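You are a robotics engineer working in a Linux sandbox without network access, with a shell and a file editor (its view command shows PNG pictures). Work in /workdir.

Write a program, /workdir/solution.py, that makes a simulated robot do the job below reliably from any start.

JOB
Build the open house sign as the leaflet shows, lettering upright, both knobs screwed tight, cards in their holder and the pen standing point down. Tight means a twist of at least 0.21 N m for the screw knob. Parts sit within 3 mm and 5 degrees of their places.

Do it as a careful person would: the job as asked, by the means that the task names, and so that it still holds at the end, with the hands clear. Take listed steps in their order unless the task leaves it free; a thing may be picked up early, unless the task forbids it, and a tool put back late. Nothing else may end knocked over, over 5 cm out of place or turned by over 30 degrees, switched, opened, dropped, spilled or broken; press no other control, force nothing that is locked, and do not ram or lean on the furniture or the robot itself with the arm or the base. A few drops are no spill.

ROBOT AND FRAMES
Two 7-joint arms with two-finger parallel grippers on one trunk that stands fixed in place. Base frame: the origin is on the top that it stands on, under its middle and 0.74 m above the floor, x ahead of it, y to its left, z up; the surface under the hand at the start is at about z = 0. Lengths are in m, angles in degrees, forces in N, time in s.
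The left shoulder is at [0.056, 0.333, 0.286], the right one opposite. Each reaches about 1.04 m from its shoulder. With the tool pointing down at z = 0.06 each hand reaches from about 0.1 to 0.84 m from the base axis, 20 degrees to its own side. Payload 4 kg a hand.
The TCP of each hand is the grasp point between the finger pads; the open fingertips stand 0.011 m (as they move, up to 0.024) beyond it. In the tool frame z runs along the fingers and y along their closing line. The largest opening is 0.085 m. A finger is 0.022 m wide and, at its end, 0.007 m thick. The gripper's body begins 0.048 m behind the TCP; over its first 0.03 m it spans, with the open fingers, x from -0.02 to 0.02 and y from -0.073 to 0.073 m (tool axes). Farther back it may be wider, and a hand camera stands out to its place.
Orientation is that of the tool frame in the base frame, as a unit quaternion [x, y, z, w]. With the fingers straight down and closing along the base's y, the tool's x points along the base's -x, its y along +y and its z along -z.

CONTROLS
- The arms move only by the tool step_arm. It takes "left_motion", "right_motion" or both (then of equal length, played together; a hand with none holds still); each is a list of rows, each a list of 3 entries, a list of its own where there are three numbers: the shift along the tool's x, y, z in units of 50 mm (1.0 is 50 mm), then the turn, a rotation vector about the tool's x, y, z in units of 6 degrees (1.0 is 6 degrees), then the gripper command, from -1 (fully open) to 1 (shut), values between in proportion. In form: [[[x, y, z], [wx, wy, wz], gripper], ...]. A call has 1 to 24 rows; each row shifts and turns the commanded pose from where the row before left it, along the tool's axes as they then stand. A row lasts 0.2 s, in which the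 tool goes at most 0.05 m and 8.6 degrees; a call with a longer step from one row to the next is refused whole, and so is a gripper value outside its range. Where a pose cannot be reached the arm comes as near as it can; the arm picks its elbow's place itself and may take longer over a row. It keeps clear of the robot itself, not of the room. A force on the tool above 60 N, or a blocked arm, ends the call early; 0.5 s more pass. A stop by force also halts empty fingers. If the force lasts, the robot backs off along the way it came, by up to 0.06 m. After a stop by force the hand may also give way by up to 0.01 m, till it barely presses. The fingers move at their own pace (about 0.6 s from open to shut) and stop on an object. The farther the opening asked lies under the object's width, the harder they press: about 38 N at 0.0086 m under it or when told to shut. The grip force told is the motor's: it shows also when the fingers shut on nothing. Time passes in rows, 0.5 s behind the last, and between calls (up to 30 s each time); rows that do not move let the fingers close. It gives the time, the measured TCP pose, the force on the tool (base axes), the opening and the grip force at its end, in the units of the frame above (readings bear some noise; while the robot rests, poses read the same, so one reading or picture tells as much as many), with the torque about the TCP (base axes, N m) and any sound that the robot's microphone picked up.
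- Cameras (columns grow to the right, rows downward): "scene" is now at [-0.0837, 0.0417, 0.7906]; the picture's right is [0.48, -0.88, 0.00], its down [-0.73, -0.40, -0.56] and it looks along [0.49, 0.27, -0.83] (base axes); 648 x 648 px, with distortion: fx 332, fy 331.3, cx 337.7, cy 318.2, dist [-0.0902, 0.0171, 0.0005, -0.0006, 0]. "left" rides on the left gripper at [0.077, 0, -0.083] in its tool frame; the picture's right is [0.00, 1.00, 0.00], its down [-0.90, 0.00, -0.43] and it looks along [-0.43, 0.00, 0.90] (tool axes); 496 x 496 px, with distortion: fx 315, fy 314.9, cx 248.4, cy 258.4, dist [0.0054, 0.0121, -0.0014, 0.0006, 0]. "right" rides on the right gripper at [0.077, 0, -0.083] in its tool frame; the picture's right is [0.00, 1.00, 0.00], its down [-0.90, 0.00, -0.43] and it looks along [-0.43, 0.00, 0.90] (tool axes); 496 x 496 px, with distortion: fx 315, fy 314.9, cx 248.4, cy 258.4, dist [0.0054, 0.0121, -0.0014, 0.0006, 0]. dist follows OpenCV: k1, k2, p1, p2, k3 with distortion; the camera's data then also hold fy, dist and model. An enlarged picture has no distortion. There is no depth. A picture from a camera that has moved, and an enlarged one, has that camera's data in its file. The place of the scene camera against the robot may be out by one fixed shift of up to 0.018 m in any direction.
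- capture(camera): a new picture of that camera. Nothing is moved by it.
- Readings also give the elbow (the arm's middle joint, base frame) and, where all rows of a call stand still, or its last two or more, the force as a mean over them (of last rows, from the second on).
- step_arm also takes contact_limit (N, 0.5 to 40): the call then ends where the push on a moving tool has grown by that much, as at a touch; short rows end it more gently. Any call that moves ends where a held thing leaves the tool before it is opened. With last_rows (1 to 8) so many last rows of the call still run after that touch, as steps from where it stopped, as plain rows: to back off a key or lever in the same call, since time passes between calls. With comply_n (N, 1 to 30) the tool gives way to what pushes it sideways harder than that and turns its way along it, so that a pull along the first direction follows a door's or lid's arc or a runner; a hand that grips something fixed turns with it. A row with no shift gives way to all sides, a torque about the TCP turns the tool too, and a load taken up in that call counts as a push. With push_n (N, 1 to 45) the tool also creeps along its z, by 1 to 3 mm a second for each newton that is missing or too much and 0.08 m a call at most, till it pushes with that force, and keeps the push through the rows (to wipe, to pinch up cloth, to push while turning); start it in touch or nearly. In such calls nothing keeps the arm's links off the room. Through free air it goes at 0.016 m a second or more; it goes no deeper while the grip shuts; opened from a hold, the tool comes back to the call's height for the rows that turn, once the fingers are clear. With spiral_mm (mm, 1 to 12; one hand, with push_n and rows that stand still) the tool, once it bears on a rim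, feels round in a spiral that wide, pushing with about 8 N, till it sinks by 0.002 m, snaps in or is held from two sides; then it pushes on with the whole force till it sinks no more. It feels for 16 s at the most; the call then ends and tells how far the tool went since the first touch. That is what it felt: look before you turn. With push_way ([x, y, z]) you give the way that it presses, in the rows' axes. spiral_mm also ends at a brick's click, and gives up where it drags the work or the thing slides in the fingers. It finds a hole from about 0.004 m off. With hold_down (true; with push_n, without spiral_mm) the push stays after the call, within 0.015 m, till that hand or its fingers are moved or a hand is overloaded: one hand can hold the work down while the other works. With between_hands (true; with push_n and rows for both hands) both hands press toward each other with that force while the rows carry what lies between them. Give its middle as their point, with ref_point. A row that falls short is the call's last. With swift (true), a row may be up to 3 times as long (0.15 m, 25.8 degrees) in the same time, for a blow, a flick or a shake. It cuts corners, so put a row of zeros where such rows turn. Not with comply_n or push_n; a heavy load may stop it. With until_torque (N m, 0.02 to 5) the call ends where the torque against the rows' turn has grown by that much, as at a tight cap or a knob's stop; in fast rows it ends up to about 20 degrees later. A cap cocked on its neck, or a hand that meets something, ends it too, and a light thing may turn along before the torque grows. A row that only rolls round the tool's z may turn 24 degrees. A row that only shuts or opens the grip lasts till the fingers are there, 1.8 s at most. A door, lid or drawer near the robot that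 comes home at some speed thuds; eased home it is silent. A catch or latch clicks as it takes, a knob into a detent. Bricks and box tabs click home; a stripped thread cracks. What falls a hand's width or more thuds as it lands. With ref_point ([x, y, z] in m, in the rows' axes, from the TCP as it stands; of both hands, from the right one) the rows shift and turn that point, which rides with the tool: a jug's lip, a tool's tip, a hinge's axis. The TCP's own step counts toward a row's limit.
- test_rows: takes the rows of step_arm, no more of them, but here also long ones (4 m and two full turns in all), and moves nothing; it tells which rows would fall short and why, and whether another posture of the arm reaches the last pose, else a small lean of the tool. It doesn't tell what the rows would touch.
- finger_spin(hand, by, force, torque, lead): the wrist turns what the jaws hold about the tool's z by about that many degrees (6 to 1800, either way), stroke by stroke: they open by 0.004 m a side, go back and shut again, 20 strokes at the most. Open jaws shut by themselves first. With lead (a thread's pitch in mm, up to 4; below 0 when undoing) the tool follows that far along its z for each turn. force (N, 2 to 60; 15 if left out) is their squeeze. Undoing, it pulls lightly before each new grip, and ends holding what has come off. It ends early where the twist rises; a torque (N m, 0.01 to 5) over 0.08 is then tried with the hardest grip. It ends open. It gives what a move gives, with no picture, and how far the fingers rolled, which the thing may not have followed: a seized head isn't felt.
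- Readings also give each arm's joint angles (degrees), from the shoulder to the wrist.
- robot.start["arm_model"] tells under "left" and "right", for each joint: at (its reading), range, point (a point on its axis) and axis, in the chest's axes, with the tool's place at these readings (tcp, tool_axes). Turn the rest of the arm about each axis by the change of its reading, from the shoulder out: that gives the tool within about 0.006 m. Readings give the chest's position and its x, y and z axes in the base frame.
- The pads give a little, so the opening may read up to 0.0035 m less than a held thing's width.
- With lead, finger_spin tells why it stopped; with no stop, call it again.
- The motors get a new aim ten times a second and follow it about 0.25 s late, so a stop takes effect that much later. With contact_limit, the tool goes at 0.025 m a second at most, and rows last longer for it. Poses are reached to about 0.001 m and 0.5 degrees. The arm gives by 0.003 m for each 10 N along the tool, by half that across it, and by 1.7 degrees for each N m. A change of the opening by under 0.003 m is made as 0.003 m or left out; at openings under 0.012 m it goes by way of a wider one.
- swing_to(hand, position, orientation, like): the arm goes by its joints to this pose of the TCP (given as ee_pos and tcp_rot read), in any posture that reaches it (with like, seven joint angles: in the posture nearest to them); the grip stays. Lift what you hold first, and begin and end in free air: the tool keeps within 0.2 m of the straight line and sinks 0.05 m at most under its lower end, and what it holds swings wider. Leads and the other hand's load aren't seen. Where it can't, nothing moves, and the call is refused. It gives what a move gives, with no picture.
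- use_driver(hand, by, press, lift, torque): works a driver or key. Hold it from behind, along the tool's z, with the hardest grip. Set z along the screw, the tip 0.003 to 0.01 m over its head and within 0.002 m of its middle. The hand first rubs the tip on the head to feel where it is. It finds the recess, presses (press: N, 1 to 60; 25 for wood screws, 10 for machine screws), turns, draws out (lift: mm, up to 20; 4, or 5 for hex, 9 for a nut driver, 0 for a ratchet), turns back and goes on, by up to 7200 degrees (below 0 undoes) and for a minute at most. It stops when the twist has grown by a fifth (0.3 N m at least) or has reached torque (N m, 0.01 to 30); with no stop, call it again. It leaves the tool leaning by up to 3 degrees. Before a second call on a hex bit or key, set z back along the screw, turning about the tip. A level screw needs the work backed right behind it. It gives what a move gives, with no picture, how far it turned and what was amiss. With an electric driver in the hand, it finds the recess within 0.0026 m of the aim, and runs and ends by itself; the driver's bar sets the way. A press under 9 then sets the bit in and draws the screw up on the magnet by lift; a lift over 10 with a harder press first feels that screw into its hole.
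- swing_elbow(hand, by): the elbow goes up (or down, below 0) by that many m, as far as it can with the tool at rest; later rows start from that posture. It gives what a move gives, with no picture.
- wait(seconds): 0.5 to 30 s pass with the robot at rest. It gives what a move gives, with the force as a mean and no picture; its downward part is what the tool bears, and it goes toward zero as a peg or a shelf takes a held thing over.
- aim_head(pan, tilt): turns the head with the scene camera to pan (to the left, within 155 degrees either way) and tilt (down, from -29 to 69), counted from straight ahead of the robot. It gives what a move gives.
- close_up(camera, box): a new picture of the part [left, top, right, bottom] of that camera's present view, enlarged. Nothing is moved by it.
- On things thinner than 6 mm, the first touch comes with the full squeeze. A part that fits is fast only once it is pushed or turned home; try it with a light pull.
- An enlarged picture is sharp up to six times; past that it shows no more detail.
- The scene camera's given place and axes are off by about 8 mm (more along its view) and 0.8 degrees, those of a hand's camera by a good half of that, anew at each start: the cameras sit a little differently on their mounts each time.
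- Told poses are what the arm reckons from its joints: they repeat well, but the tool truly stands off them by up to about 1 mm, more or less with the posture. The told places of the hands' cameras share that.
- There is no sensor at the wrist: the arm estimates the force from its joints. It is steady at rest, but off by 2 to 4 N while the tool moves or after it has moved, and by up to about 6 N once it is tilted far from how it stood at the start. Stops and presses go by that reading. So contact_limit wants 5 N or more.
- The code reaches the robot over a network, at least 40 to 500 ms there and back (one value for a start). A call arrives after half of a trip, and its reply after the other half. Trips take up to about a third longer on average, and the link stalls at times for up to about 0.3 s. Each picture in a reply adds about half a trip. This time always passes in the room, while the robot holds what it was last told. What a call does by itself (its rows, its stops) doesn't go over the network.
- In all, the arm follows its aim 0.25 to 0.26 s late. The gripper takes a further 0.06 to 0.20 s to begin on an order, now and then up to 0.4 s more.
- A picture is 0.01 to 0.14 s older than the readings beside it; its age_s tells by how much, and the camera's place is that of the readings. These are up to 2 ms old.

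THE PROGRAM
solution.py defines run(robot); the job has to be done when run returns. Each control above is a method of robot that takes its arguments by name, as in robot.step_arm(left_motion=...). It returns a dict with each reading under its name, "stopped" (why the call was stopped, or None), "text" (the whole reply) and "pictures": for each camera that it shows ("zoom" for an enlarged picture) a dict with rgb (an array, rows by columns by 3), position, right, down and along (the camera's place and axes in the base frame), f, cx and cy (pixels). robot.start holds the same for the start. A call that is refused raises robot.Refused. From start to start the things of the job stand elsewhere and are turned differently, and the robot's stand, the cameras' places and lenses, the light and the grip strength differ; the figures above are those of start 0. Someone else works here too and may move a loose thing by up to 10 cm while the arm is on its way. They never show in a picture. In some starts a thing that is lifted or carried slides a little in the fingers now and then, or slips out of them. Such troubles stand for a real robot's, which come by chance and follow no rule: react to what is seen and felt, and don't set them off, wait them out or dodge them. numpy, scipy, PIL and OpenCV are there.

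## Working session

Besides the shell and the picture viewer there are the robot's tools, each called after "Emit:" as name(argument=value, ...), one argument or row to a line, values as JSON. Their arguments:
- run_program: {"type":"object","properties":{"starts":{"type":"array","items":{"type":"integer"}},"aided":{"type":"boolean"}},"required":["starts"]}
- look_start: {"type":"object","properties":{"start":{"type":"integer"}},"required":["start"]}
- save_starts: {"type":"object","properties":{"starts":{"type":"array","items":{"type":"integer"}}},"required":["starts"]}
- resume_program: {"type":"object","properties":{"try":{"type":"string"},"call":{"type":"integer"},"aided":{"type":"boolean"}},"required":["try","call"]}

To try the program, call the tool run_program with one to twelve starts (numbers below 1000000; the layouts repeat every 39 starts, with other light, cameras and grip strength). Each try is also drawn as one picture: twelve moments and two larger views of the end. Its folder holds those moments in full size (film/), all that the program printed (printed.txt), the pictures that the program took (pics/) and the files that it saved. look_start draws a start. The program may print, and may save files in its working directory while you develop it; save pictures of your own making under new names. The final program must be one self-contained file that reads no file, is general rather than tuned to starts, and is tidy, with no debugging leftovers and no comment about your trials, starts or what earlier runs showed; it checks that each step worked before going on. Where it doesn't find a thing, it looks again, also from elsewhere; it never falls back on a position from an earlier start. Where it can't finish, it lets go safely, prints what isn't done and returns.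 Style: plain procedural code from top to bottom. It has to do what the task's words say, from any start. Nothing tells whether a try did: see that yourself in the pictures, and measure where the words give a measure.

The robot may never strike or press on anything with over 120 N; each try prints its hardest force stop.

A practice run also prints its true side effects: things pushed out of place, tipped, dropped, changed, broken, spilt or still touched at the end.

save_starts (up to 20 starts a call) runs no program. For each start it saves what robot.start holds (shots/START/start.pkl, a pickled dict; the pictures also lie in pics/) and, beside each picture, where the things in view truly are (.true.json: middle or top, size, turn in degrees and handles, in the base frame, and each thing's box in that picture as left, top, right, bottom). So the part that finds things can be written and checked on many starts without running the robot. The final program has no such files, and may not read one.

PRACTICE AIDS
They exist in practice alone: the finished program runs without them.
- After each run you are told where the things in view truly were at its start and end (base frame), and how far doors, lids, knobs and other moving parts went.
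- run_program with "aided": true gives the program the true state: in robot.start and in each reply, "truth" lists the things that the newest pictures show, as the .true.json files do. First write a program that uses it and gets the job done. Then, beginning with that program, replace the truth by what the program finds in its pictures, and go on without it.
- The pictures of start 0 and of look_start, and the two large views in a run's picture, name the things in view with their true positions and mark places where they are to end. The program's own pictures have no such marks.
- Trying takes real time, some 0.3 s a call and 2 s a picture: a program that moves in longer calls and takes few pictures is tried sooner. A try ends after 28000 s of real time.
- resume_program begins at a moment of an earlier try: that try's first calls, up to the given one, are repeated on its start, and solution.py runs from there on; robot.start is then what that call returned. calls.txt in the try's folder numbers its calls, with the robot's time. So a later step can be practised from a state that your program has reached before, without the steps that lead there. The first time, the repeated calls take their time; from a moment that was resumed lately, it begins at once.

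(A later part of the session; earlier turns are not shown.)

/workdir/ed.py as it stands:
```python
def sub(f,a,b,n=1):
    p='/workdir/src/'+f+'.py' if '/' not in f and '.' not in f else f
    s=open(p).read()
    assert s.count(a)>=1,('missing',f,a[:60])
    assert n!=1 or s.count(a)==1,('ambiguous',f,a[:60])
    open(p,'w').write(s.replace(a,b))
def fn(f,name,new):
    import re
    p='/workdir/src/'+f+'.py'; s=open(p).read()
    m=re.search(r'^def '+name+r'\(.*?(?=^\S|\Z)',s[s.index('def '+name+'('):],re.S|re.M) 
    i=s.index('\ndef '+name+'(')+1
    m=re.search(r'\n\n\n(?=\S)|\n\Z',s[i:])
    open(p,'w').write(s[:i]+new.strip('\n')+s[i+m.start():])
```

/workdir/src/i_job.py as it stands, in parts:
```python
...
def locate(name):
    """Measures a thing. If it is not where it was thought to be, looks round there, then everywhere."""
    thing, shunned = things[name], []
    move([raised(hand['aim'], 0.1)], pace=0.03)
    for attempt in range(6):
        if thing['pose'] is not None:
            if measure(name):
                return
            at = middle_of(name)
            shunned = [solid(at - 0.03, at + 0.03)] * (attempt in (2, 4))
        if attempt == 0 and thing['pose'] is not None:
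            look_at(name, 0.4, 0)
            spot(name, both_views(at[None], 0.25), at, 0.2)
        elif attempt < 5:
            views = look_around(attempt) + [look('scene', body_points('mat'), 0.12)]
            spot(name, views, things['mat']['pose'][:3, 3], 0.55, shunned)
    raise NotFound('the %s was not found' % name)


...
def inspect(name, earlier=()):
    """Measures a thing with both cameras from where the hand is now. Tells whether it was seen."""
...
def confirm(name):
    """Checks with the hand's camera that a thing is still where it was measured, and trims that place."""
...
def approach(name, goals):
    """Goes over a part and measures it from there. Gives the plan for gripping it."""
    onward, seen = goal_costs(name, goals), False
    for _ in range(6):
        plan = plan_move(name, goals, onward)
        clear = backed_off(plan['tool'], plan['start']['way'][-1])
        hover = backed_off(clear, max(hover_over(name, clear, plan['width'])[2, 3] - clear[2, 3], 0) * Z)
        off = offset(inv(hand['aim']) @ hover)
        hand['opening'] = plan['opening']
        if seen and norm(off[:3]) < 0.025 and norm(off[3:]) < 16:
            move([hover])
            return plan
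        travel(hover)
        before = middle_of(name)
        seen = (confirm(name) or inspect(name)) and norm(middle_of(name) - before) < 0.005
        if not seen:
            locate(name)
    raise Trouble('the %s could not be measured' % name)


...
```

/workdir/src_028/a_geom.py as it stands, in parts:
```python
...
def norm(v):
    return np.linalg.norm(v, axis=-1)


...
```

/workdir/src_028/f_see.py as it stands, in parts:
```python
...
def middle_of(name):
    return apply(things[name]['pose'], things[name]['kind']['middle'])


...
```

```bash
cd /workdir && cat > e2.py <<'EOF'
from ed import *
sub('i_job',"""    for _ in range(6):
        plan = plan_move""","""    for attempt in range(6):
        plan = plan_move""")
sub('i_job',"""        seen = (confirm(name) or inspect(name)) and norm(middle_of(name) - before) < 0.005
""","""        change = norm(middle_of(name) - before) if confirm(name) or inspect(name) else np.inf
        if change < 0.0015 and attempt > 1:
            return plan
        seen = change < 0.005
""")
EOF
python e2.py; cat > lq <<'EOF'
#!/bin/sh
# lq RUN from to : log without swings, last fit of each call only
awk -v a=$2 -v b=$3 '$1>=a && $1<=b' /workdir/runs/$1/log.txt | grep -v "swing\|stop: step_arm contact" | awk '/ fit /{if(p!="" && k!=$1)print p; p=$0; k=$1; next} {if(p!=""){print p; p=""}; print}' | cut -c1-190
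EOF
chmod +x lq; ./lq 028_start177 462 530; ./lq 028_start177 655 790
```

```text
462 1042.1    fit first knob pic 461 n 1 sh 0.77 p 0.95 (0.3296 0.3425 0.2107 y15.0 t0.1) err[-0.4  0.5  0.7] T[y-37 t0] 
462 1042.1 in place first knob [ -0.7   0.4   0.1  -0.    0.1 -75. ]
462 1042.1 === bring second knob
462 1042.1 NOT IN PLACE second knob [ 125.8 -257.1 -184.    -0.    -0.  -134.3]
462 1042.1 plan second knob cost 0.1 tool (0.456 0.282 0.043 lean 0 cam -59) grasp [ 0.  0. 35.] w30  to [0.33, 0.539, 0.192] t0 0.3s
466 1048.8    fit second knob pic 466 n 1 sh 0.75 p 0.92 (0.4552 0.2816 0.0267 y-44.3 t0.0) err[-0.8  1.6 -0.3] T[y-54 t0] 
466 1048.8 plan second knob cost -4.0 tool (0.455 0.282 0.043 lean 0 cam -59) grasp [ 0.  0. 35.] w30  to [0.33, 0.539, 0.192] t0 0.3s
470 1056.6 grip 0.000 -> 0.0296 32.8
472 1058.1    stop: step_arm stopped in row 1 (left hand): the held thing left the tool; the commanded pose is now the measured one F [-0.8, 0.4, -1.1] w 0.0
473 1060.4 TROUBLE in move : the arm was stopped: stopped in row 1 (left hand): the held thing left the tool; the commanded pose is now the measured one
474 1061.7 PRINT the arm was stopped: stopped in row 1 (left hand): the held thing left the tool; the commanded pose is now the measured one; trying again
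482 1070.4    fit second knob pic 478 n 1 sh 0.76 p 0.92 (0.4615 0.2847 0.0267 y89.2 t0.0) err[-0.5  0.7 -0.3] T[y-46 t0] 
482 1070.4 NOT IN PLACE second knob [ 131.4 -254.  -184.    -0.     0.  -134. ]
482 1070.4 plan second knob cost 0.1 tool (0.461 0.285 0.043 lean 0 cam 31) grasp [ 0.  0. 35.] w30  to [0.33, 0.539, 0.192] t0 0.4s
485 1076.1    fit second knob pic 485 n 1 sh 0.75 p 0.89 (0.4614 0.2845 0.0267 y-44.0 t0.0) err[-0.6  0.5 -0.3] T[y-46 t0] 
485 1076.1 plan second knob cost -4.0 tool (0.461 0.285 0.043 lean 0 cam 31) grasp [ 0.  0. 35.] w30  to [0.33, 0.539, 0.192] t0 0.3s
489 1083.3 grip 0.000 -> 0.0296 32.6
496 1092.8    fit second knob pic 495 n 1 sh 0.44 p 0.91 (0.3289 0.5387 0.2455 y-45.2 t0.1) err[-1.1 -0.3 -3.5] T[y-47 t0] amiss 0.07
496 1092.8 load moved [-0.8  0.2 -0.5  0.   0.1  0. ] host shift [-0.7  0.7 -0.1  0.   0.   0. ] w 0.0296
500 1099.9 lowered short 9.3 feel [0.  4.5 0. ] off [ 2.88 -3.81] (0.333 0.535 0.236 lean 0 cam 30) F [-0.8, -0.3, -1.0]
504 1105.6 lowered short 7.8 feel [0. 0. 0.] off [-0.22 -0.15] (0.330 0.538 0.234 lean 0 cam 30) F [-0.6, -1.1, -1.4]
506 1108.7 grip 0.039 -> 0.0393 0.0
508 1110.2    spin: 850.0 [0.3279, 0.5373, 0.2266] [0.29, -0.26, -0.06]
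509 1172.0    spin: 900.0 [0.3287, 0.5368, 0.2246] [-0.05, 0.06, 0.02]
510 1243.9    stop: finger_spin the twist at the wrist rose to the torque asked for F [-0.3, 0.2, -2.5] w 0.0444
510 1243.9    spin: 399.0 [0.3292, 0.537, 0.2235] [0.05, -0.2, -0.28]
511 1294.4    stop: finger_spin the twist at the wrist rose to the torque asked for F [-0.7, -0.9, -0.4] w 0.0444
511 1294.4    spin: 1.0 [0.3293, 0.5371, 0.2236] [0.13, -0.08, -0.05]
515 1309.0    fit second knob pic 514 n 1 sh 0.74 p 0.94 (0.3300 0.5376 0.2107 y-60.0 t0.1) err[ 0.  -0.4  0.7] T[y-67 t0] 
515 1309.0 in place second knob [  -0.    -1.2    0.1   -0.1   -0.1 -150. ]
515 1309.0 === bring holder
515 1309.0 plan holder cost 4.6 tool (0.250 0.140 0.045 lean 8 cam 37) grasp [ 0. 16. 37.] w26  to [0.265, 0.48, 0.029] t8 0.1s
519 1317.5    fit holder pic 519 n 1 sh 0.84 p 0.88 (0.2367 0.1296 0.0220 y-142.9 t0.0) err[-0.3  0.6  0. ] T[y-143 t0] 
519 1317.5 plan holder cost 0.4 tool (0.250 0.139 0.045 lean 8 cam 37) grasp [ 0. 16. 37.] w26  to [0.265, 0.48, 0.029] t8 0.1s
523 1324.0 grip 0.000 -> 0.0260 32.8
655 1506.7    fit holder pic 654 n 1 sh 0.41 p 0.49 (0.2646 0.4801 0.0410 y-90.0 t0.2) err[ 0.6  1.1 -4. ] T[y-90 t4] 
664 1526.7    fit holder pic 660 n 1 sh 0.37 p 0.56 (0.2644 0.4800 0.0409 y90.0 t0.1) err[ 0.4  1.  -4.1] T[y-90 t4] 
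664 1526.7 NOT IN PLACE holder [-1.4 -2.4  2.1 -3.7  8.6  0.3]
664 1526.7 plan holder cost 12.3 tool (0.264 0.528 0.064 lean 49 cam 91) grasp [ 0. 48. 37.] w26  to [0.265, 0.48, 0.027] t0 0.0s
668 1542.7    fit holder pic 668 n 1 sh 0.63 p 0.43 (0.2643 0.4785 0.0446 y90.0 t3.7) err[ 0.3 -0.5 -0.4] T[y-90 t4] 
668 1542.7 plan holder cost 9.5 tool (0.265 0.528 0.064 lean 49 cam 91) grasp [ 0. 48. 37.] w26  to [0.265, 0.48, 0.027] t0 0.1s
672 1548.2 grip 0.000 -> 0.0260 33.6
678 1553.3    fit holder pic 677 n 1 sh 0.62 p 0.71 (0.2602 0.4753 0.0612 y89.9 t0.7) err[-3.8 -2.7  2.2] T[y-91 t3] amiss 0.21
678 1553.3 load moved [-8.3  0.5 -1.5  0.3  0.2 -0.2] host shift [-0.6  0.4 -0.1  0.   0.   0. ] w 0.026
678 1553.3 TROUBLE in put : the holder has slid too far in the fingers
680 1560.5 PRINT the holder has slid too far in the fingers; trying again
686 1572.8    fit holder pic 685 n 1 sh 1.07 p 0.20 (0.4363 0.3006 0.0886 y-90.1 t90.1) err[ 1.3 -1.4 -1.4] T[y101 t92] 
686 1572.8 load moved [ 0.8  0.  -1.3  0.1  0.  -0.1] host shift [0. 0. 0. 0. 0. 0.] w 0.026
690 1579.9 lowered short -0.3 feel [0. 0. 0.] off [ 0.35 -0.47] (0.435 0.285 0.109 lean 45 cam 90) F [-1.0, -1.8, -0.3]
691 1581.2 grip 0.035 -> 0.0352 0.0
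695 1584.9    fit holder pic 694 n 3 sh 0.76 p 0.29 (0.4354 0.3013 0.0580 y-89.9 t90.0) err[ 0.4 -3.7  0. ] T[y73 t90] 
701 1596.5    fit base pic 700 n 1 sh 0.86 p 0.88 (0.2945 0.4404 0.0210 y90.2 t0.0) err[-0.5  0.4  0. ] T[y-90 t0] 
701 1596.5 NOT IN PLACE holder [ 172.3 -165.4    5.3   89.8    6.2   -6.3]
701 1596.5 plan holder cost 13.7 tool (0.435 0.283 0.106 lean 38 cam 90) grasp [ 0. 48. 32.] w26  to [0.265, 0.48, 0.027] t0 0.0s
705 1605.2    fit holder pic 705 n 1 sh 0.76 p 0.05 (0.4356 0.3012 0.0580 y-89.8 t90.0) err[ 0.6 -3.8  0. ] T[y73 t90] 
708 1607.0    fit holder pic 707 n 3 sh 0.89 p 0.64 (0.4356 0.3045 0.0580 y-89.8 t90.0) err[ 0.6 -0.5  0. ] T[y73 t90] 
708 1607.0 plan holder cost 9.3 tool (0.436 0.287 0.106 lean 38 cam 90) grasp [ 0. 48. 32.] w26  to [0.265, 0.48, 0.027] t0 0.0s
712 1618.4 grip 0.000 -> 0.0260 32.7
720 1632.3    fit holder pic 719 n 1 sh 0.72 p 0.74 (0.2651 0.4777 0.0542 y89.8 t0.4) err[ 0.1 -4.3  0.2] T[y-90 t0] amiss 0.22
720 1632.3 load moved [ 0.5  0.3  0.1  0.3 -0.3  0.4] host shift [-0.7  0.4  0.1  0.   0.   0. ] w 0.026
727 1641.1    fit holder pic 726 n 1 sh 0.97 p 0.64 (0.2652 0.4811 0.0414 y90.0 t0.3) err[0.2 0.1 0.4] T[y-90 t0] 
727 1641.1 load moved [ 0.9 -0.  -0.9  0.   0.5  0.1] host shift [0. 0. 0. 0. 0. 0.] w 0.026
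727 1641.1 lowered short 0.9 feel [0. 0. 0.] off [-0.55  0.88] (0.264 0.527 0.061 lean 52 cam 91) F [1.1, -2.1, -1.5]
728 1643.3 grip 0.035 -> 0.0348 0.0
732 1646.7    fit holder pic 731 n 1 sh 0.27 p 0.68 (0.2647 0.4801 0.0409 y90.2 t0.1) err[ 0.7 -0.9 -3.1] T[y-90 t17] 
732 1646.7 NOT IN PLACE holder [ 3.4  0.7  2.   0.2 -9.2 -0.1]
732 1646.7 plan holder cost 12.1 tool (0.257 0.513 0.067 lean 19 cam 88) grasp [ 0. 32. 37.] w26  to [0.265, 0.48, 0.029] t8 0.0s
737 1661.6    fit holder pic 737 n 1 sh 0.61 p 0.59 (0.2644 0.4804 0.0446 y90.5 t17.2) err[ 0.4 -0.6  0.6] T[y-90 t17] 
737 1661.6 plan holder cost 7.9 tool (0.257 0.512 0.067 lean 19 cam 88) grasp [ 0. 32. 37.] w26  to [0.265, 0.48, 0.029] t8 0.0s
741 1668.5 grip 0.000 -> 0.0260 32.8
749 1676.8    fit holder pic 748 n 1 sh 0.56 p 0.63 (0.2640 0.4762 0.0575 y89.6 t8.1) err[-0.  -3.8  0.5] T[y-91 t8] amiss 0.35
749 1676.8 load moved [-0.8 -0.  -0.4  0.   0.   0.1] host shift [-0.1  0.3 -0.1  0.   0.   0. ] w 0.026
756 1685.1    fit holder pic 755 n 1 sh 0.71 p 0.64 (0.2635 0.4810 0.0470 y89.7 t8.0) err[-0.5 -0.   1. ] T[y-90 t8] 
756 1685.1 load moved [-0.2 -0.   0.2  0.  -0.   0.1] host shift [0. 0. 0. 0. 0. 0.] w 0.026
756 1685.1 lowered short 4.8 feel [0. 0. 0.] off [-0.52  0.32] (0.260 0.513 0.070 lean 11 cam 89) F [0.0, 0.3, -1.9]
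760 1688.5    fit holder pic 759 n 1 sh 0.54 p 0.67 (0.2688 0.4811 0.0572 y89.7 t8.0) err[4.8 0.1 1.2] T[y-90 t8] amiss 0.32
760 1688.5 load moved [-0.4 -0.   0.5 -0.1 -0.2  0. ] host shift [-1.1  0.5 -0.4  0.   0.   0. ] w 0.026
767 1697.1    fit holder pic 766 n 1 sh 0.70 p 0.64 (0.2639 0.4804 0.0469 y90.2 t8.1) err[-0.1  0.4  0.9] T[y-90 t8] 
767 1697.1 load moved [ 0.3  0.  -0.4  0.   0.2 -0. ] host shift [0. 0. 0. 0. 0. 0.] w 0.026
767 1697.1 lowered short 3.8 feel [0. 0. 0.] off [-0.07  1.01] (0.260 0.513 0.070 lean 11 cam 89) F [-1.7, 0.2, -1.0]
771 1700.5    fit holder pic 770 n 1 sh 0.55 p 0.66 (0.2690 0.4800 0.0576 y90.3 t8.0) err[5.  0.  1.6] T[y-90 t8] amiss 0.32
771 1700.5 load moved [-0.4  0.   0.5 -0.  -0.2  0. ] host shift [-1.2  0.5 -0.5  0.   0.   0. ] w 0.026
778 1708.8    fit holder pic 777 n 1 sh 0.72 p 0.68 (0.2642 0.4812 0.0504 y90.3 t8.0) err[0.2 0.2 0.4] T[y-90 t8] 
778 1708.8 load moved [ 0.4  0.  -0.6  0.   0.3 -0.1] host shift [0. 0. 0. 0. 0. 0.] w 0.026
778 1708.8 lowered short 7.0 feel [1.2 0.  0. ] off [-0.22  1.94] (0.260 0.514 0.073 lean 11 cam 89) F [-1.7, -0.8, -1.8]
782 1712.3    fit holder pic 781 n 1 sh 0.57 p 0.72 (0.2690 0.4813 0.0580 y90.4 t8.0) err[5.  0.3 1. ] T[y-90 t8] amiss 0.32
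782 1712.3 load moved [-0.4 -0.   0.5 -0.  -0.2 -0. ] host shift [-1.1  0.5 -0.4  0.   0.   0. ] w 0.026
789 1720.9    fit holder pic 788 n 1 sh 0.73 p 0.66 (0.2642 0.4782 0.0487 y90.2 t8.3) err[0.2 0.2 0.7] T[y-90 t8] 
789 1720.9 load moved [ 0.5  0.  -0.3  0.  -1.  -0.1] host shift [0. 0. 0. 0. 0. 0.] w 0.026
789 1720.9 lowered short 4.9 feel [-1.2 -0.  -0. ] off [ 0.16 -1.97] (0.260 0.511 0.071 lean 11 cam 89) F [-1.0, -0.7, -2.5]
```

```bash
cd /workdir && ./lq 028_start177 523 655 | grep -v "load moved"; ./lq 028_start177 790 815 | grep -v "load moved"; for d in runs/028_*; do echo $d $(awk '/bring holder/{f=1} /bring cards/{f=0} f && /lowered short/{printf "%s ",$5}' $d/log.txt) "| cards" $(awk '/bring cards/{f=1} /bring pen/{f=0} f && /lowered short/{printf "%s ",$5}' $d/log.txt); done
```

```text
523 1324.0 grip 0.000 -> 0.0260 32.8
532 1339.6    fit holder pic 531 n 1 sh 0.55 p 0.63 (0.2696 0.4805 0.0569 y-89.4 t8.4) err[ 4.6 -0.5  1.9] T[y-90 t9] amiss 0.34
536 1346.8 lowered short 4.6 feel [0. 0. 0.] off [ 0.18 -0.51] (0.261 0.496 0.071 lean 13 cam 88) F [-1.4, -0.4, -2.2]
540 1349.2    fit holder pic 539 n 1 sh 0.60 p 0.75 (0.2604 0.4801 0.0564 y-89.9 t8.2) err[-4.6  0.1  0.4] T[y-90 t9] amiss 0.37
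544 1356.4 lowered short 3.3 feel [0. 0. 0.] off [-0.58  0.05] (0.260 0.496 0.070 lean 12 cam 89) F [-2.3, -0.4, -3.2]
548 1359.5    fit holder pic 547 n 1 sh 0.63 p 0.77 (0.2590 0.4788 0.0567 y-89.6 t7.9) err[-5.  -0.2 -0.3] T[y-90 t8] amiss 0.21
552 1366.5 lowered short 7.3 feel [1.2 0.  0. ] off [0.1  1.09] (0.260 0.497 0.074 lean 13 cam 89) F [-0.5, 0.3, -1.7]
556 1368.8    fit holder pic 555 n 1 sh 0.63 p 0.80 (0.2595 0.4806 0.0574 y-89.5 t8.1) err[-4.5 -0.4 -0.6] T[y-90 t8] amiss 0.22
560 1376.0 lowered short 6.1 feel [-1.2 -0.  -0. ] off [-0.27 -0.62] (0.260 0.495 0.073 lean 13 cam 89) F [-0.5, -0.5, -1.5]
564 1378.4    fit holder pic 563 n 1 sh 0.62 p 0.66 (0.2678 0.4779 0.0586 y-90.3 t8.6) err[ 4.8 -1.1  0.6] T[y-90 t8] amiss 0.21
568 1389.2 lowered short 3.7 feel [0.  1.2 0. ] off [ 0.52 -0.18] (0.261 0.495 0.071 lean 11 cam 89) F [-0.6, 0.5, -0.8]
569 1390.4 grip 0.035 -> 0.0348 0.1
573 1393.7    fit holder pic 572 n 1 sh 0.28 p 0.54 (0.2651 0.4805 0.0410 y-89.8 t0.0) err[ 2.1  0.5 -3. ] T[y-91 t17] 
573 1393.7 NOT IN PLACE holder [  1.9  -1.1   2.  -12.4  -0.2 178.2]
573 1393.7 plan holder cost 10.4 tool (0.257 0.511 0.067 lean 17 cam 87) grasp [ 0. 32. 37.] w26  to [0.265, 0.48, 0.029] t8 0.0s
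576 1399.8    fit holder pic 576 n 1 sh 0.60 p 0.55 (0.2628 0.4792 0.0445 y-91.2 t15.9) err[-0.2 -0.8  0.5] T[y-91 t17] 
576 1399.8 plan holder cost 6.4 tool (0.257 0.511 0.067 lean 17 cam 87) grasp [ 0. 32. 37.] w26  to [0.265, 0.48, 0.029] t8 0.0s
580 1406.1 grip 0.000 -> 0.0260 33.1
588 1414.0    fit holder pic 587 n 1 sh 0.54 p 0.70 (0.2695 0.4808 0.0589 y-89.7 t8.1) err[ 4.5 -0.2  1.9] T[y-90 t8] amiss 0.34
595 1422.4    fit holder pic 594 n 1 sh 0.69 p 0.62 (0.2650 0.4798 0.0498 y-89.7 t8.0) err[-0.  -0.2  2.8] T[y-90 t8] 
595 1422.4 lowered short 5.4 feel [0. 0. 0.] off [ 0.41 -0.13] (0.261 0.512 0.070 lean 11 cam 89) F [-0.7, -0.3, -2.1]
599 1428.9    fit holder pic 598 n 1 sh 0.57 p 0.66 (0.2695 0.4803 0.0579 y-89.7 t8.1) err[4.5 0.3 1.9] T[y-90 t8] amiss 0.33
606 1437.5    fit holder pic 605 n 1 sh 0.71 p 0.65 (0.2637 0.4798 0.0463 y-89.9 t8.1) err[-0.3 -0.2  1.3] T[y-90 t8] 
606 1437.5 lowered short 3.0 feel [0. 0. 0.] off [-0.77  0.23] (0.260 0.511 0.069 lean 11 cam 89) F [-4.1, 0.1, -1.9]
610 1441.0    fit holder pic 609 n 1 sh 0.55 p 0.68 (0.2698 0.4802 0.0586 y-89.8 t8.4) err[4.8 0.2 1.6] T[y-90 t9] amiss 0.35
617 1449.3    fit holder pic 616 n 1 sh 0.71 p 0.66 (0.2654 0.4818 0.0506 y-89.9 t8.4) err[ 0.4 -0.2  0.6] T[y-90 t8] 
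617 1449.3 lowered short 7.3 feel [1.2 0.  0. ] off [0.78 2.53] (0.261 0.513 0.074 lean 11 cam 89) F [-1.3, -0.4, -2.3]
621 1452.8    fit holder pic 620 n 1 sh 0.57 p 0.64 (0.2699 0.4813 0.0579 y-89.8 t8.1) err[4.9 0.3 1.9] T[y-90 t8] amiss 0.34
628 1461.5    fit holder pic 627 n 1 sh 0.69 p 0.68 (0.2641 0.4778 0.0515 y-90.1 t7.3) err[ 0.1 -0.2  3.5] T[y-90 t8] 
628 1461.5 lowered short 4.7 feel [-1.2 -0.  -0. ] off [-0.49 -0.25] (0.261 0.510 0.071 lean 11 cam 89) F [0.0, -0.1, -1.5]
632 1468.1    fit holder pic 631 n 1 sh 0.60 p 0.68 (0.2687 0.4792 0.0573 y-90.1 t7.6) err[4.7 1.2 1.3] T[y-90 t8] amiss 0.35
639 1479.8    fit holder pic 638 n 1 sh 0.68 p 0.61 (0.2654 0.4801 0.0482 y-89.6 t8.3) err[-0.6  1.1  0.2] T[y-90 t8] 
639 1479.8 lowered short 5.0 feel [0.  1.2 0. ] off [1.37 0.33] (0.262 0.511 0.071 lean 11 cam 89) F [-3.1, -1.3, -1.9]
643 1486.2    fit holder pic 642 n 1 sh 0.60 p 0.68 (0.2702 0.4799 0.0577 y-89.7 t8.4) err[4.2 0.9 0.7] T[y-90 t8] amiss 0.35
650 1497.9    fit holder pic 649 n 1 sh 0.68 p 0.58 (0.2624 0.4797 0.0467 y-90.4 t8.1) err[-0.6  0.7  0.7] T[y-91 t9] 
650 1497.9 lowered short 2.0 feel [-0.  -1.2 -0. ] off [-2.15 -0.39] (0.259 0.510 0.068 lean 11 cam 89) F [-1.8, -1.5, 0.2]
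651 1503.1 grip 0.035 -> 0.0348 0.1
793 1724.3    fit holder pic 792 n 1 sh 0.56 p 0.70 (0.2687 0.4784 0.0586 y90.4 t8.3) err[4.7 0.4 1.6] T[y-90 t8] amiss 0.32
800 1732.8    fit holder pic 799 n 1 sh 0.71 p 0.61 (0.2646 0.4804 0.0532 y89.9 t7.7) err[-0.4 -0.6  3.2] T[y-90 t8] 
800 1732.8 lowered short 7.0 feel [0.  1.2 0. ] off [0.41 1.43] (0.261 0.513 0.073 lean 10 cam 89) F [-1.1, -1.6, -2.8]
804 1739.8    fit holder pic 803 n 1 sh 0.54 p 0.63 (0.2698 0.4806 0.0577 y89.9 t7.8) err[4.8 0.6 1.7] T[y-90 t8] amiss 0.33
811 1748.3    fit holder pic 810 n 1 sh 0.70 p 0.66 (0.2635 0.4798 0.0464 y90.2 t8.2) err[-0.5 -0.2  0.4] T[y-90 t8] 
811 1748.3 lowered short 3.0 feel [-0.  -1.2 -0. ] off [-0.8   0.38] (0.260 0.512 0.069 lean 10 cam 89) F [-1.4, -0.4, -2.1]
812 1750.6 grip 0.035 -> 0.0348 0.0
runs/028_start166 0.6 | cards 0.4
runs/028_start173 0.1 | cards 0.2
runs/028_start174 -0.3 | cards 0.3 0.6
runs/028_start175 0.2 | cards 0.3
runs/028_start177 4.6 3.3 7.3 6.1 3.7 5.4 3.0 7.3 4.7 5.0 2.0 -0.3 0.9 4.8 3.8 7.0 4.9 7.0 3.0 | cards 1.5
runs/028_start178 0.1 | cards 0.2
runs/028_start179 | cards
runs/028_start180 0.5 | cards -0.1 0.4
runs/028_start182 0.4 0.1 | cards 0.9
runs/028_start187 0.1 | cards 1.3
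runs/028_start192 7.1 7.0 8.6 6.8 6.8 0.4 | cards 0.6
runs/028_start193 7.8 2.1 | cards 0.7
```

```bash
cd /workdir && N=4 python ev.py 028_start177 holder 531; cp a.png a1.png; N=4 python ev.py 028_start177 holder 594; cp a.png a2.png; cat > vs.py <<'EOF'
import sys
from PIL import Image
a=[Image.open(f) for f in sys.argv[1:]]
W=max(x.width for x in a); H=sum(x.height for x in a)
o=Image.new('RGB',(W,H)); y=0
for x in a: o.paste(x,(0,y)); y+=x.height
o.save('/workdir/a.png')
EOF
python vs.py a1.png a2.png; awk '/bring holder/{f=1} /bring cards/{f=0} f' runs/028_start192/log.txt | grep -v "swing\|stop: step_arm contact\|load moved" | awk '/ fit /{if(p!="" && k!=$1)print p; p=$0; k=$1; next} {if(p!=""){print p; p=""}; print}' | cut -c1-190
```

```text
028_177 load 531 holder      ok  sh 0.73 p 0.68 n 462 e0   2.3 err [-0.2 -0.6  1.1] tilt  -0.6 yaw    0.3 corr [-0.7  1.2  0.2  0. ] amiss 0.22  0.5s
{'name': 'card holder', 'centre': [0.265, 0.481, 0.055], 'size': [0.1, 0.026, 0.028], 'yaw': -90.0, 'tilt': 9, 'foot_top_z': [0.037, 0.073]}
    (0.2648 0.4804 0.0561 yaw -89.7 tilt 8.4) sh 0.73 p 0.68 sc 0.94
    (0.2697 0.4805 0.0569 yaw -89.5 tilt 8.4) sh 0.56 p 0.64 sc 0.77
    (0.2648 0.4845 0.0563 yaw -89.7 tilt 8.4) sh 0.55 p 0.64 sc 0.77
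    (0.2696 0.4805 0.0569 yaw -89.4 tilt 8.4) sh 0.55 p 0.63 sc 0.77
028_177 load 594 holder      ok  sh 0.70 p 0.62 n 467 e0   0.8 err [-0.   0.5  0.5] tilt   0.1 yaw    0.2   4.0s
{'name': 'card holder', 'centre': [0.265, 0.48, 0.047], 'size': [0.1, 0.026, 0.028], 'yaw': -90.0, 'tilt': 8, 'foot_top_z': [0.03, 0.063]}
    (0.2649 0.4798 0.0498 yaw -89.8 tilt 8.0) sh 0.74 p 0.62 sc 0.93
    (0.2650 0.4805 0.0475 yaw -89.8 tilt 8.1) sh 0.70 p 0.63 sc 0.90
    (0.2650 0.4805 0.0475 yaw -89.8 tilt 8.1) sh 0.70 p 0.62 sc 0.89
    (0.2650 0.4805 0.0475 yaw -89.8 tilt 8.1) sh 0.70 p 0.62 sc 0.89
470 1165.0 === bring holder
470 1165.0 plan holder cost 6.3 tool (0.118 0.157 0.037 lean 15 cam -59) grasp [ 0. 16. 37.] w26  to [0.266, 0.479, 0.029] t8 0.0s
475 1174.7    fit holder pic 475 n 1 sh 0.82 p 0.89 (0.1095 0.1709 0.0140 y120.8 t0.0) err[-0.5 -1.1  0. ] T[y-60 t0] 
475 1174.7 plan holder cost 2.1 tool (0.118 0.157 0.037 lean 15 cam -59) grasp [ 0. 16. 37.] w26  to [0.266, 0.479, 0.029] t8 0.0s
479 1180.3 grip 0.000 -> 0.0261 38.2
482 1183.5    stop: step_arm stopped in row 11 (left hand): the held thing left the tool; the commanded pose is now the measured one F [1.6, 0.8, -0.4] w 0.0
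482 1183.5    SOUND ['thud']
483 1187.2 TROUBLE in move : the arm was stopped: stopped in row 11 (left hand): the held thing left the tool; the commanded pose is now the measured one
484 1188.3 PRINT the arm was stopped: stopped in row 11 (left hand): the held thing left the tool; the commanded pose is now the measured one; trying again
492 1197.7    fit holder pic 488 n 9 sh 0.87 p 0.78 (0.1905 0.2344 0.0198 y-163.1 t6.0) err[ 0.5 -1.6  0.8] T[y17 t6] 
499 1214.2    fit holder pic 495 n 9 sh 0.87 p 0.82 (0.1904 0.2352 0.0196 y-163.4 t6.4) err[ 0.4 -0.8  0.6] T[y17 t6] 
499 1214.2 NOT IN PLACE holder [ -73.7 -243.4  -21.3   -4.6   -5.9  106.4]
499 1214.2 plan holder cost 6.7 tool (0.173 0.230 0.041 lean 31 cam 17) grasp [  0. -16.  37.] w26  to [0.266, 0.479, 0.029] t8 0.0s
502 1225.9    fit holder pic 502 n 1 sh 0.71 p 0.72 (0.1911 0.2350 0.0196 y-163.6 t6.4) err[ 1.1 -1.   0.6] T[y17 t6] 
502 1225.9 plan holder cost 2.5 tool (0.173 0.230 0.041 lean 31 cam 16) grasp [  0. -16.  37.] w26  to [0.266, 0.479, 0.029] t8 0.0s
506 1231.4 grip 0.000 -> 0.0264 38.3
515 1244.7    fit holder pic 514 n 1 sh 0.58 p 0.65 (0.2647 0.4826 0.0570 y-90.1 t7.9) err[0.7 3.6 1. ] T[y90 t9] amiss 0.24
519 1250.5 lowered short 7.1 feel [0. 0. 0.] off [0.39 0.13] (0.261 0.463 0.072 lean 37 cam 84) F [3.6, 0.2, -2.7]
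523 1252.5    fit holder pic 522 n 1 sh 0.57 p 0.65 (0.2645 0.4826 0.0574 y-89.6 t8.0) err[0.5 3.6 1.4] T[y90 t8] amiss 0.22
527 1261.8 lowered short 7.0 feel [0. 0. 0.] off [-0.21 -0.58] (0.260 0.462 0.072 lean 38 cam 84) F [3.8, -0.8, -1.5]
531 1263.8    fit holder pic 530 n 1 sh 0.58 p 0.63 (0.2641 0.4825 0.0572 y-90.2 t8.1) err[0.1 3.5 1.2] T[y90 t8] amiss 0.25
535 1273.2 lowered short 8.6 feel [1.2 0.  0. ] off [-0.33  1.83] (0.261 0.464 0.074 lean 37 cam 85) F [2.6, 0.4, -2.2]
539 1275.2    fit holder pic 538 n 1 sh 0.65 p 0.66 (0.2641 0.4771 0.0565 y-89.5 t8.0) err[ 0.1 -3.9 -0.5] T[y90 t7] amiss 0.25
543 1280.9 lowered short 6.8 feel [-1.2 -0.  -0. ] off [ 0.4  -1.08] (0.261 0.462 0.072 lean 39 cam 85) F [2.1, 1.2, 0.2]
547 1282.9    fit holder pic 546 n 1 sh 0.60 p 0.57 (0.2600 0.4772 0.0565 y-89.7 t7.9) err[-4.  -0.8 -0.5] T[y90 t8] amiss 0.24
551 1288.8 lowered short 6.8 feel [0.  1.2 0. ] off [ 1.05 -0.32] (0.262 0.462 0.072 lean 38 cam 85) F [2.6, -0.2, -0.8]
555 1290.8    fit holder pic 554 n 1 sh 0.60 p 0.68 (0.2698 0.4783 0.0582 y-89.6 t7.7) err[ 4.8 -0.7  0.2] T[y90 t8] amiss 0.24
559 1296.9 lowered short 0.4 feel [-0.  -1.2 -0. ] off [-0.37  0.17] (0.260 0.463 0.066 lean 38 cam 84) F [2.4, -1.5, -1.1]
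560 1298.1 grip 0.035 -> 0.0347 0.1
564 1301.1    fit holder pic 563 n 1 sh 0.63 p 0.57 (0.2652 0.4793 0.0408 y-90.2 t0.2) err[ 1.2 -0.7 -0.2] T[y90 t0] 
564 1301.1 in place holder [ -0.2   0.4  -0.2  -0.1  -0.4 179.8]
```

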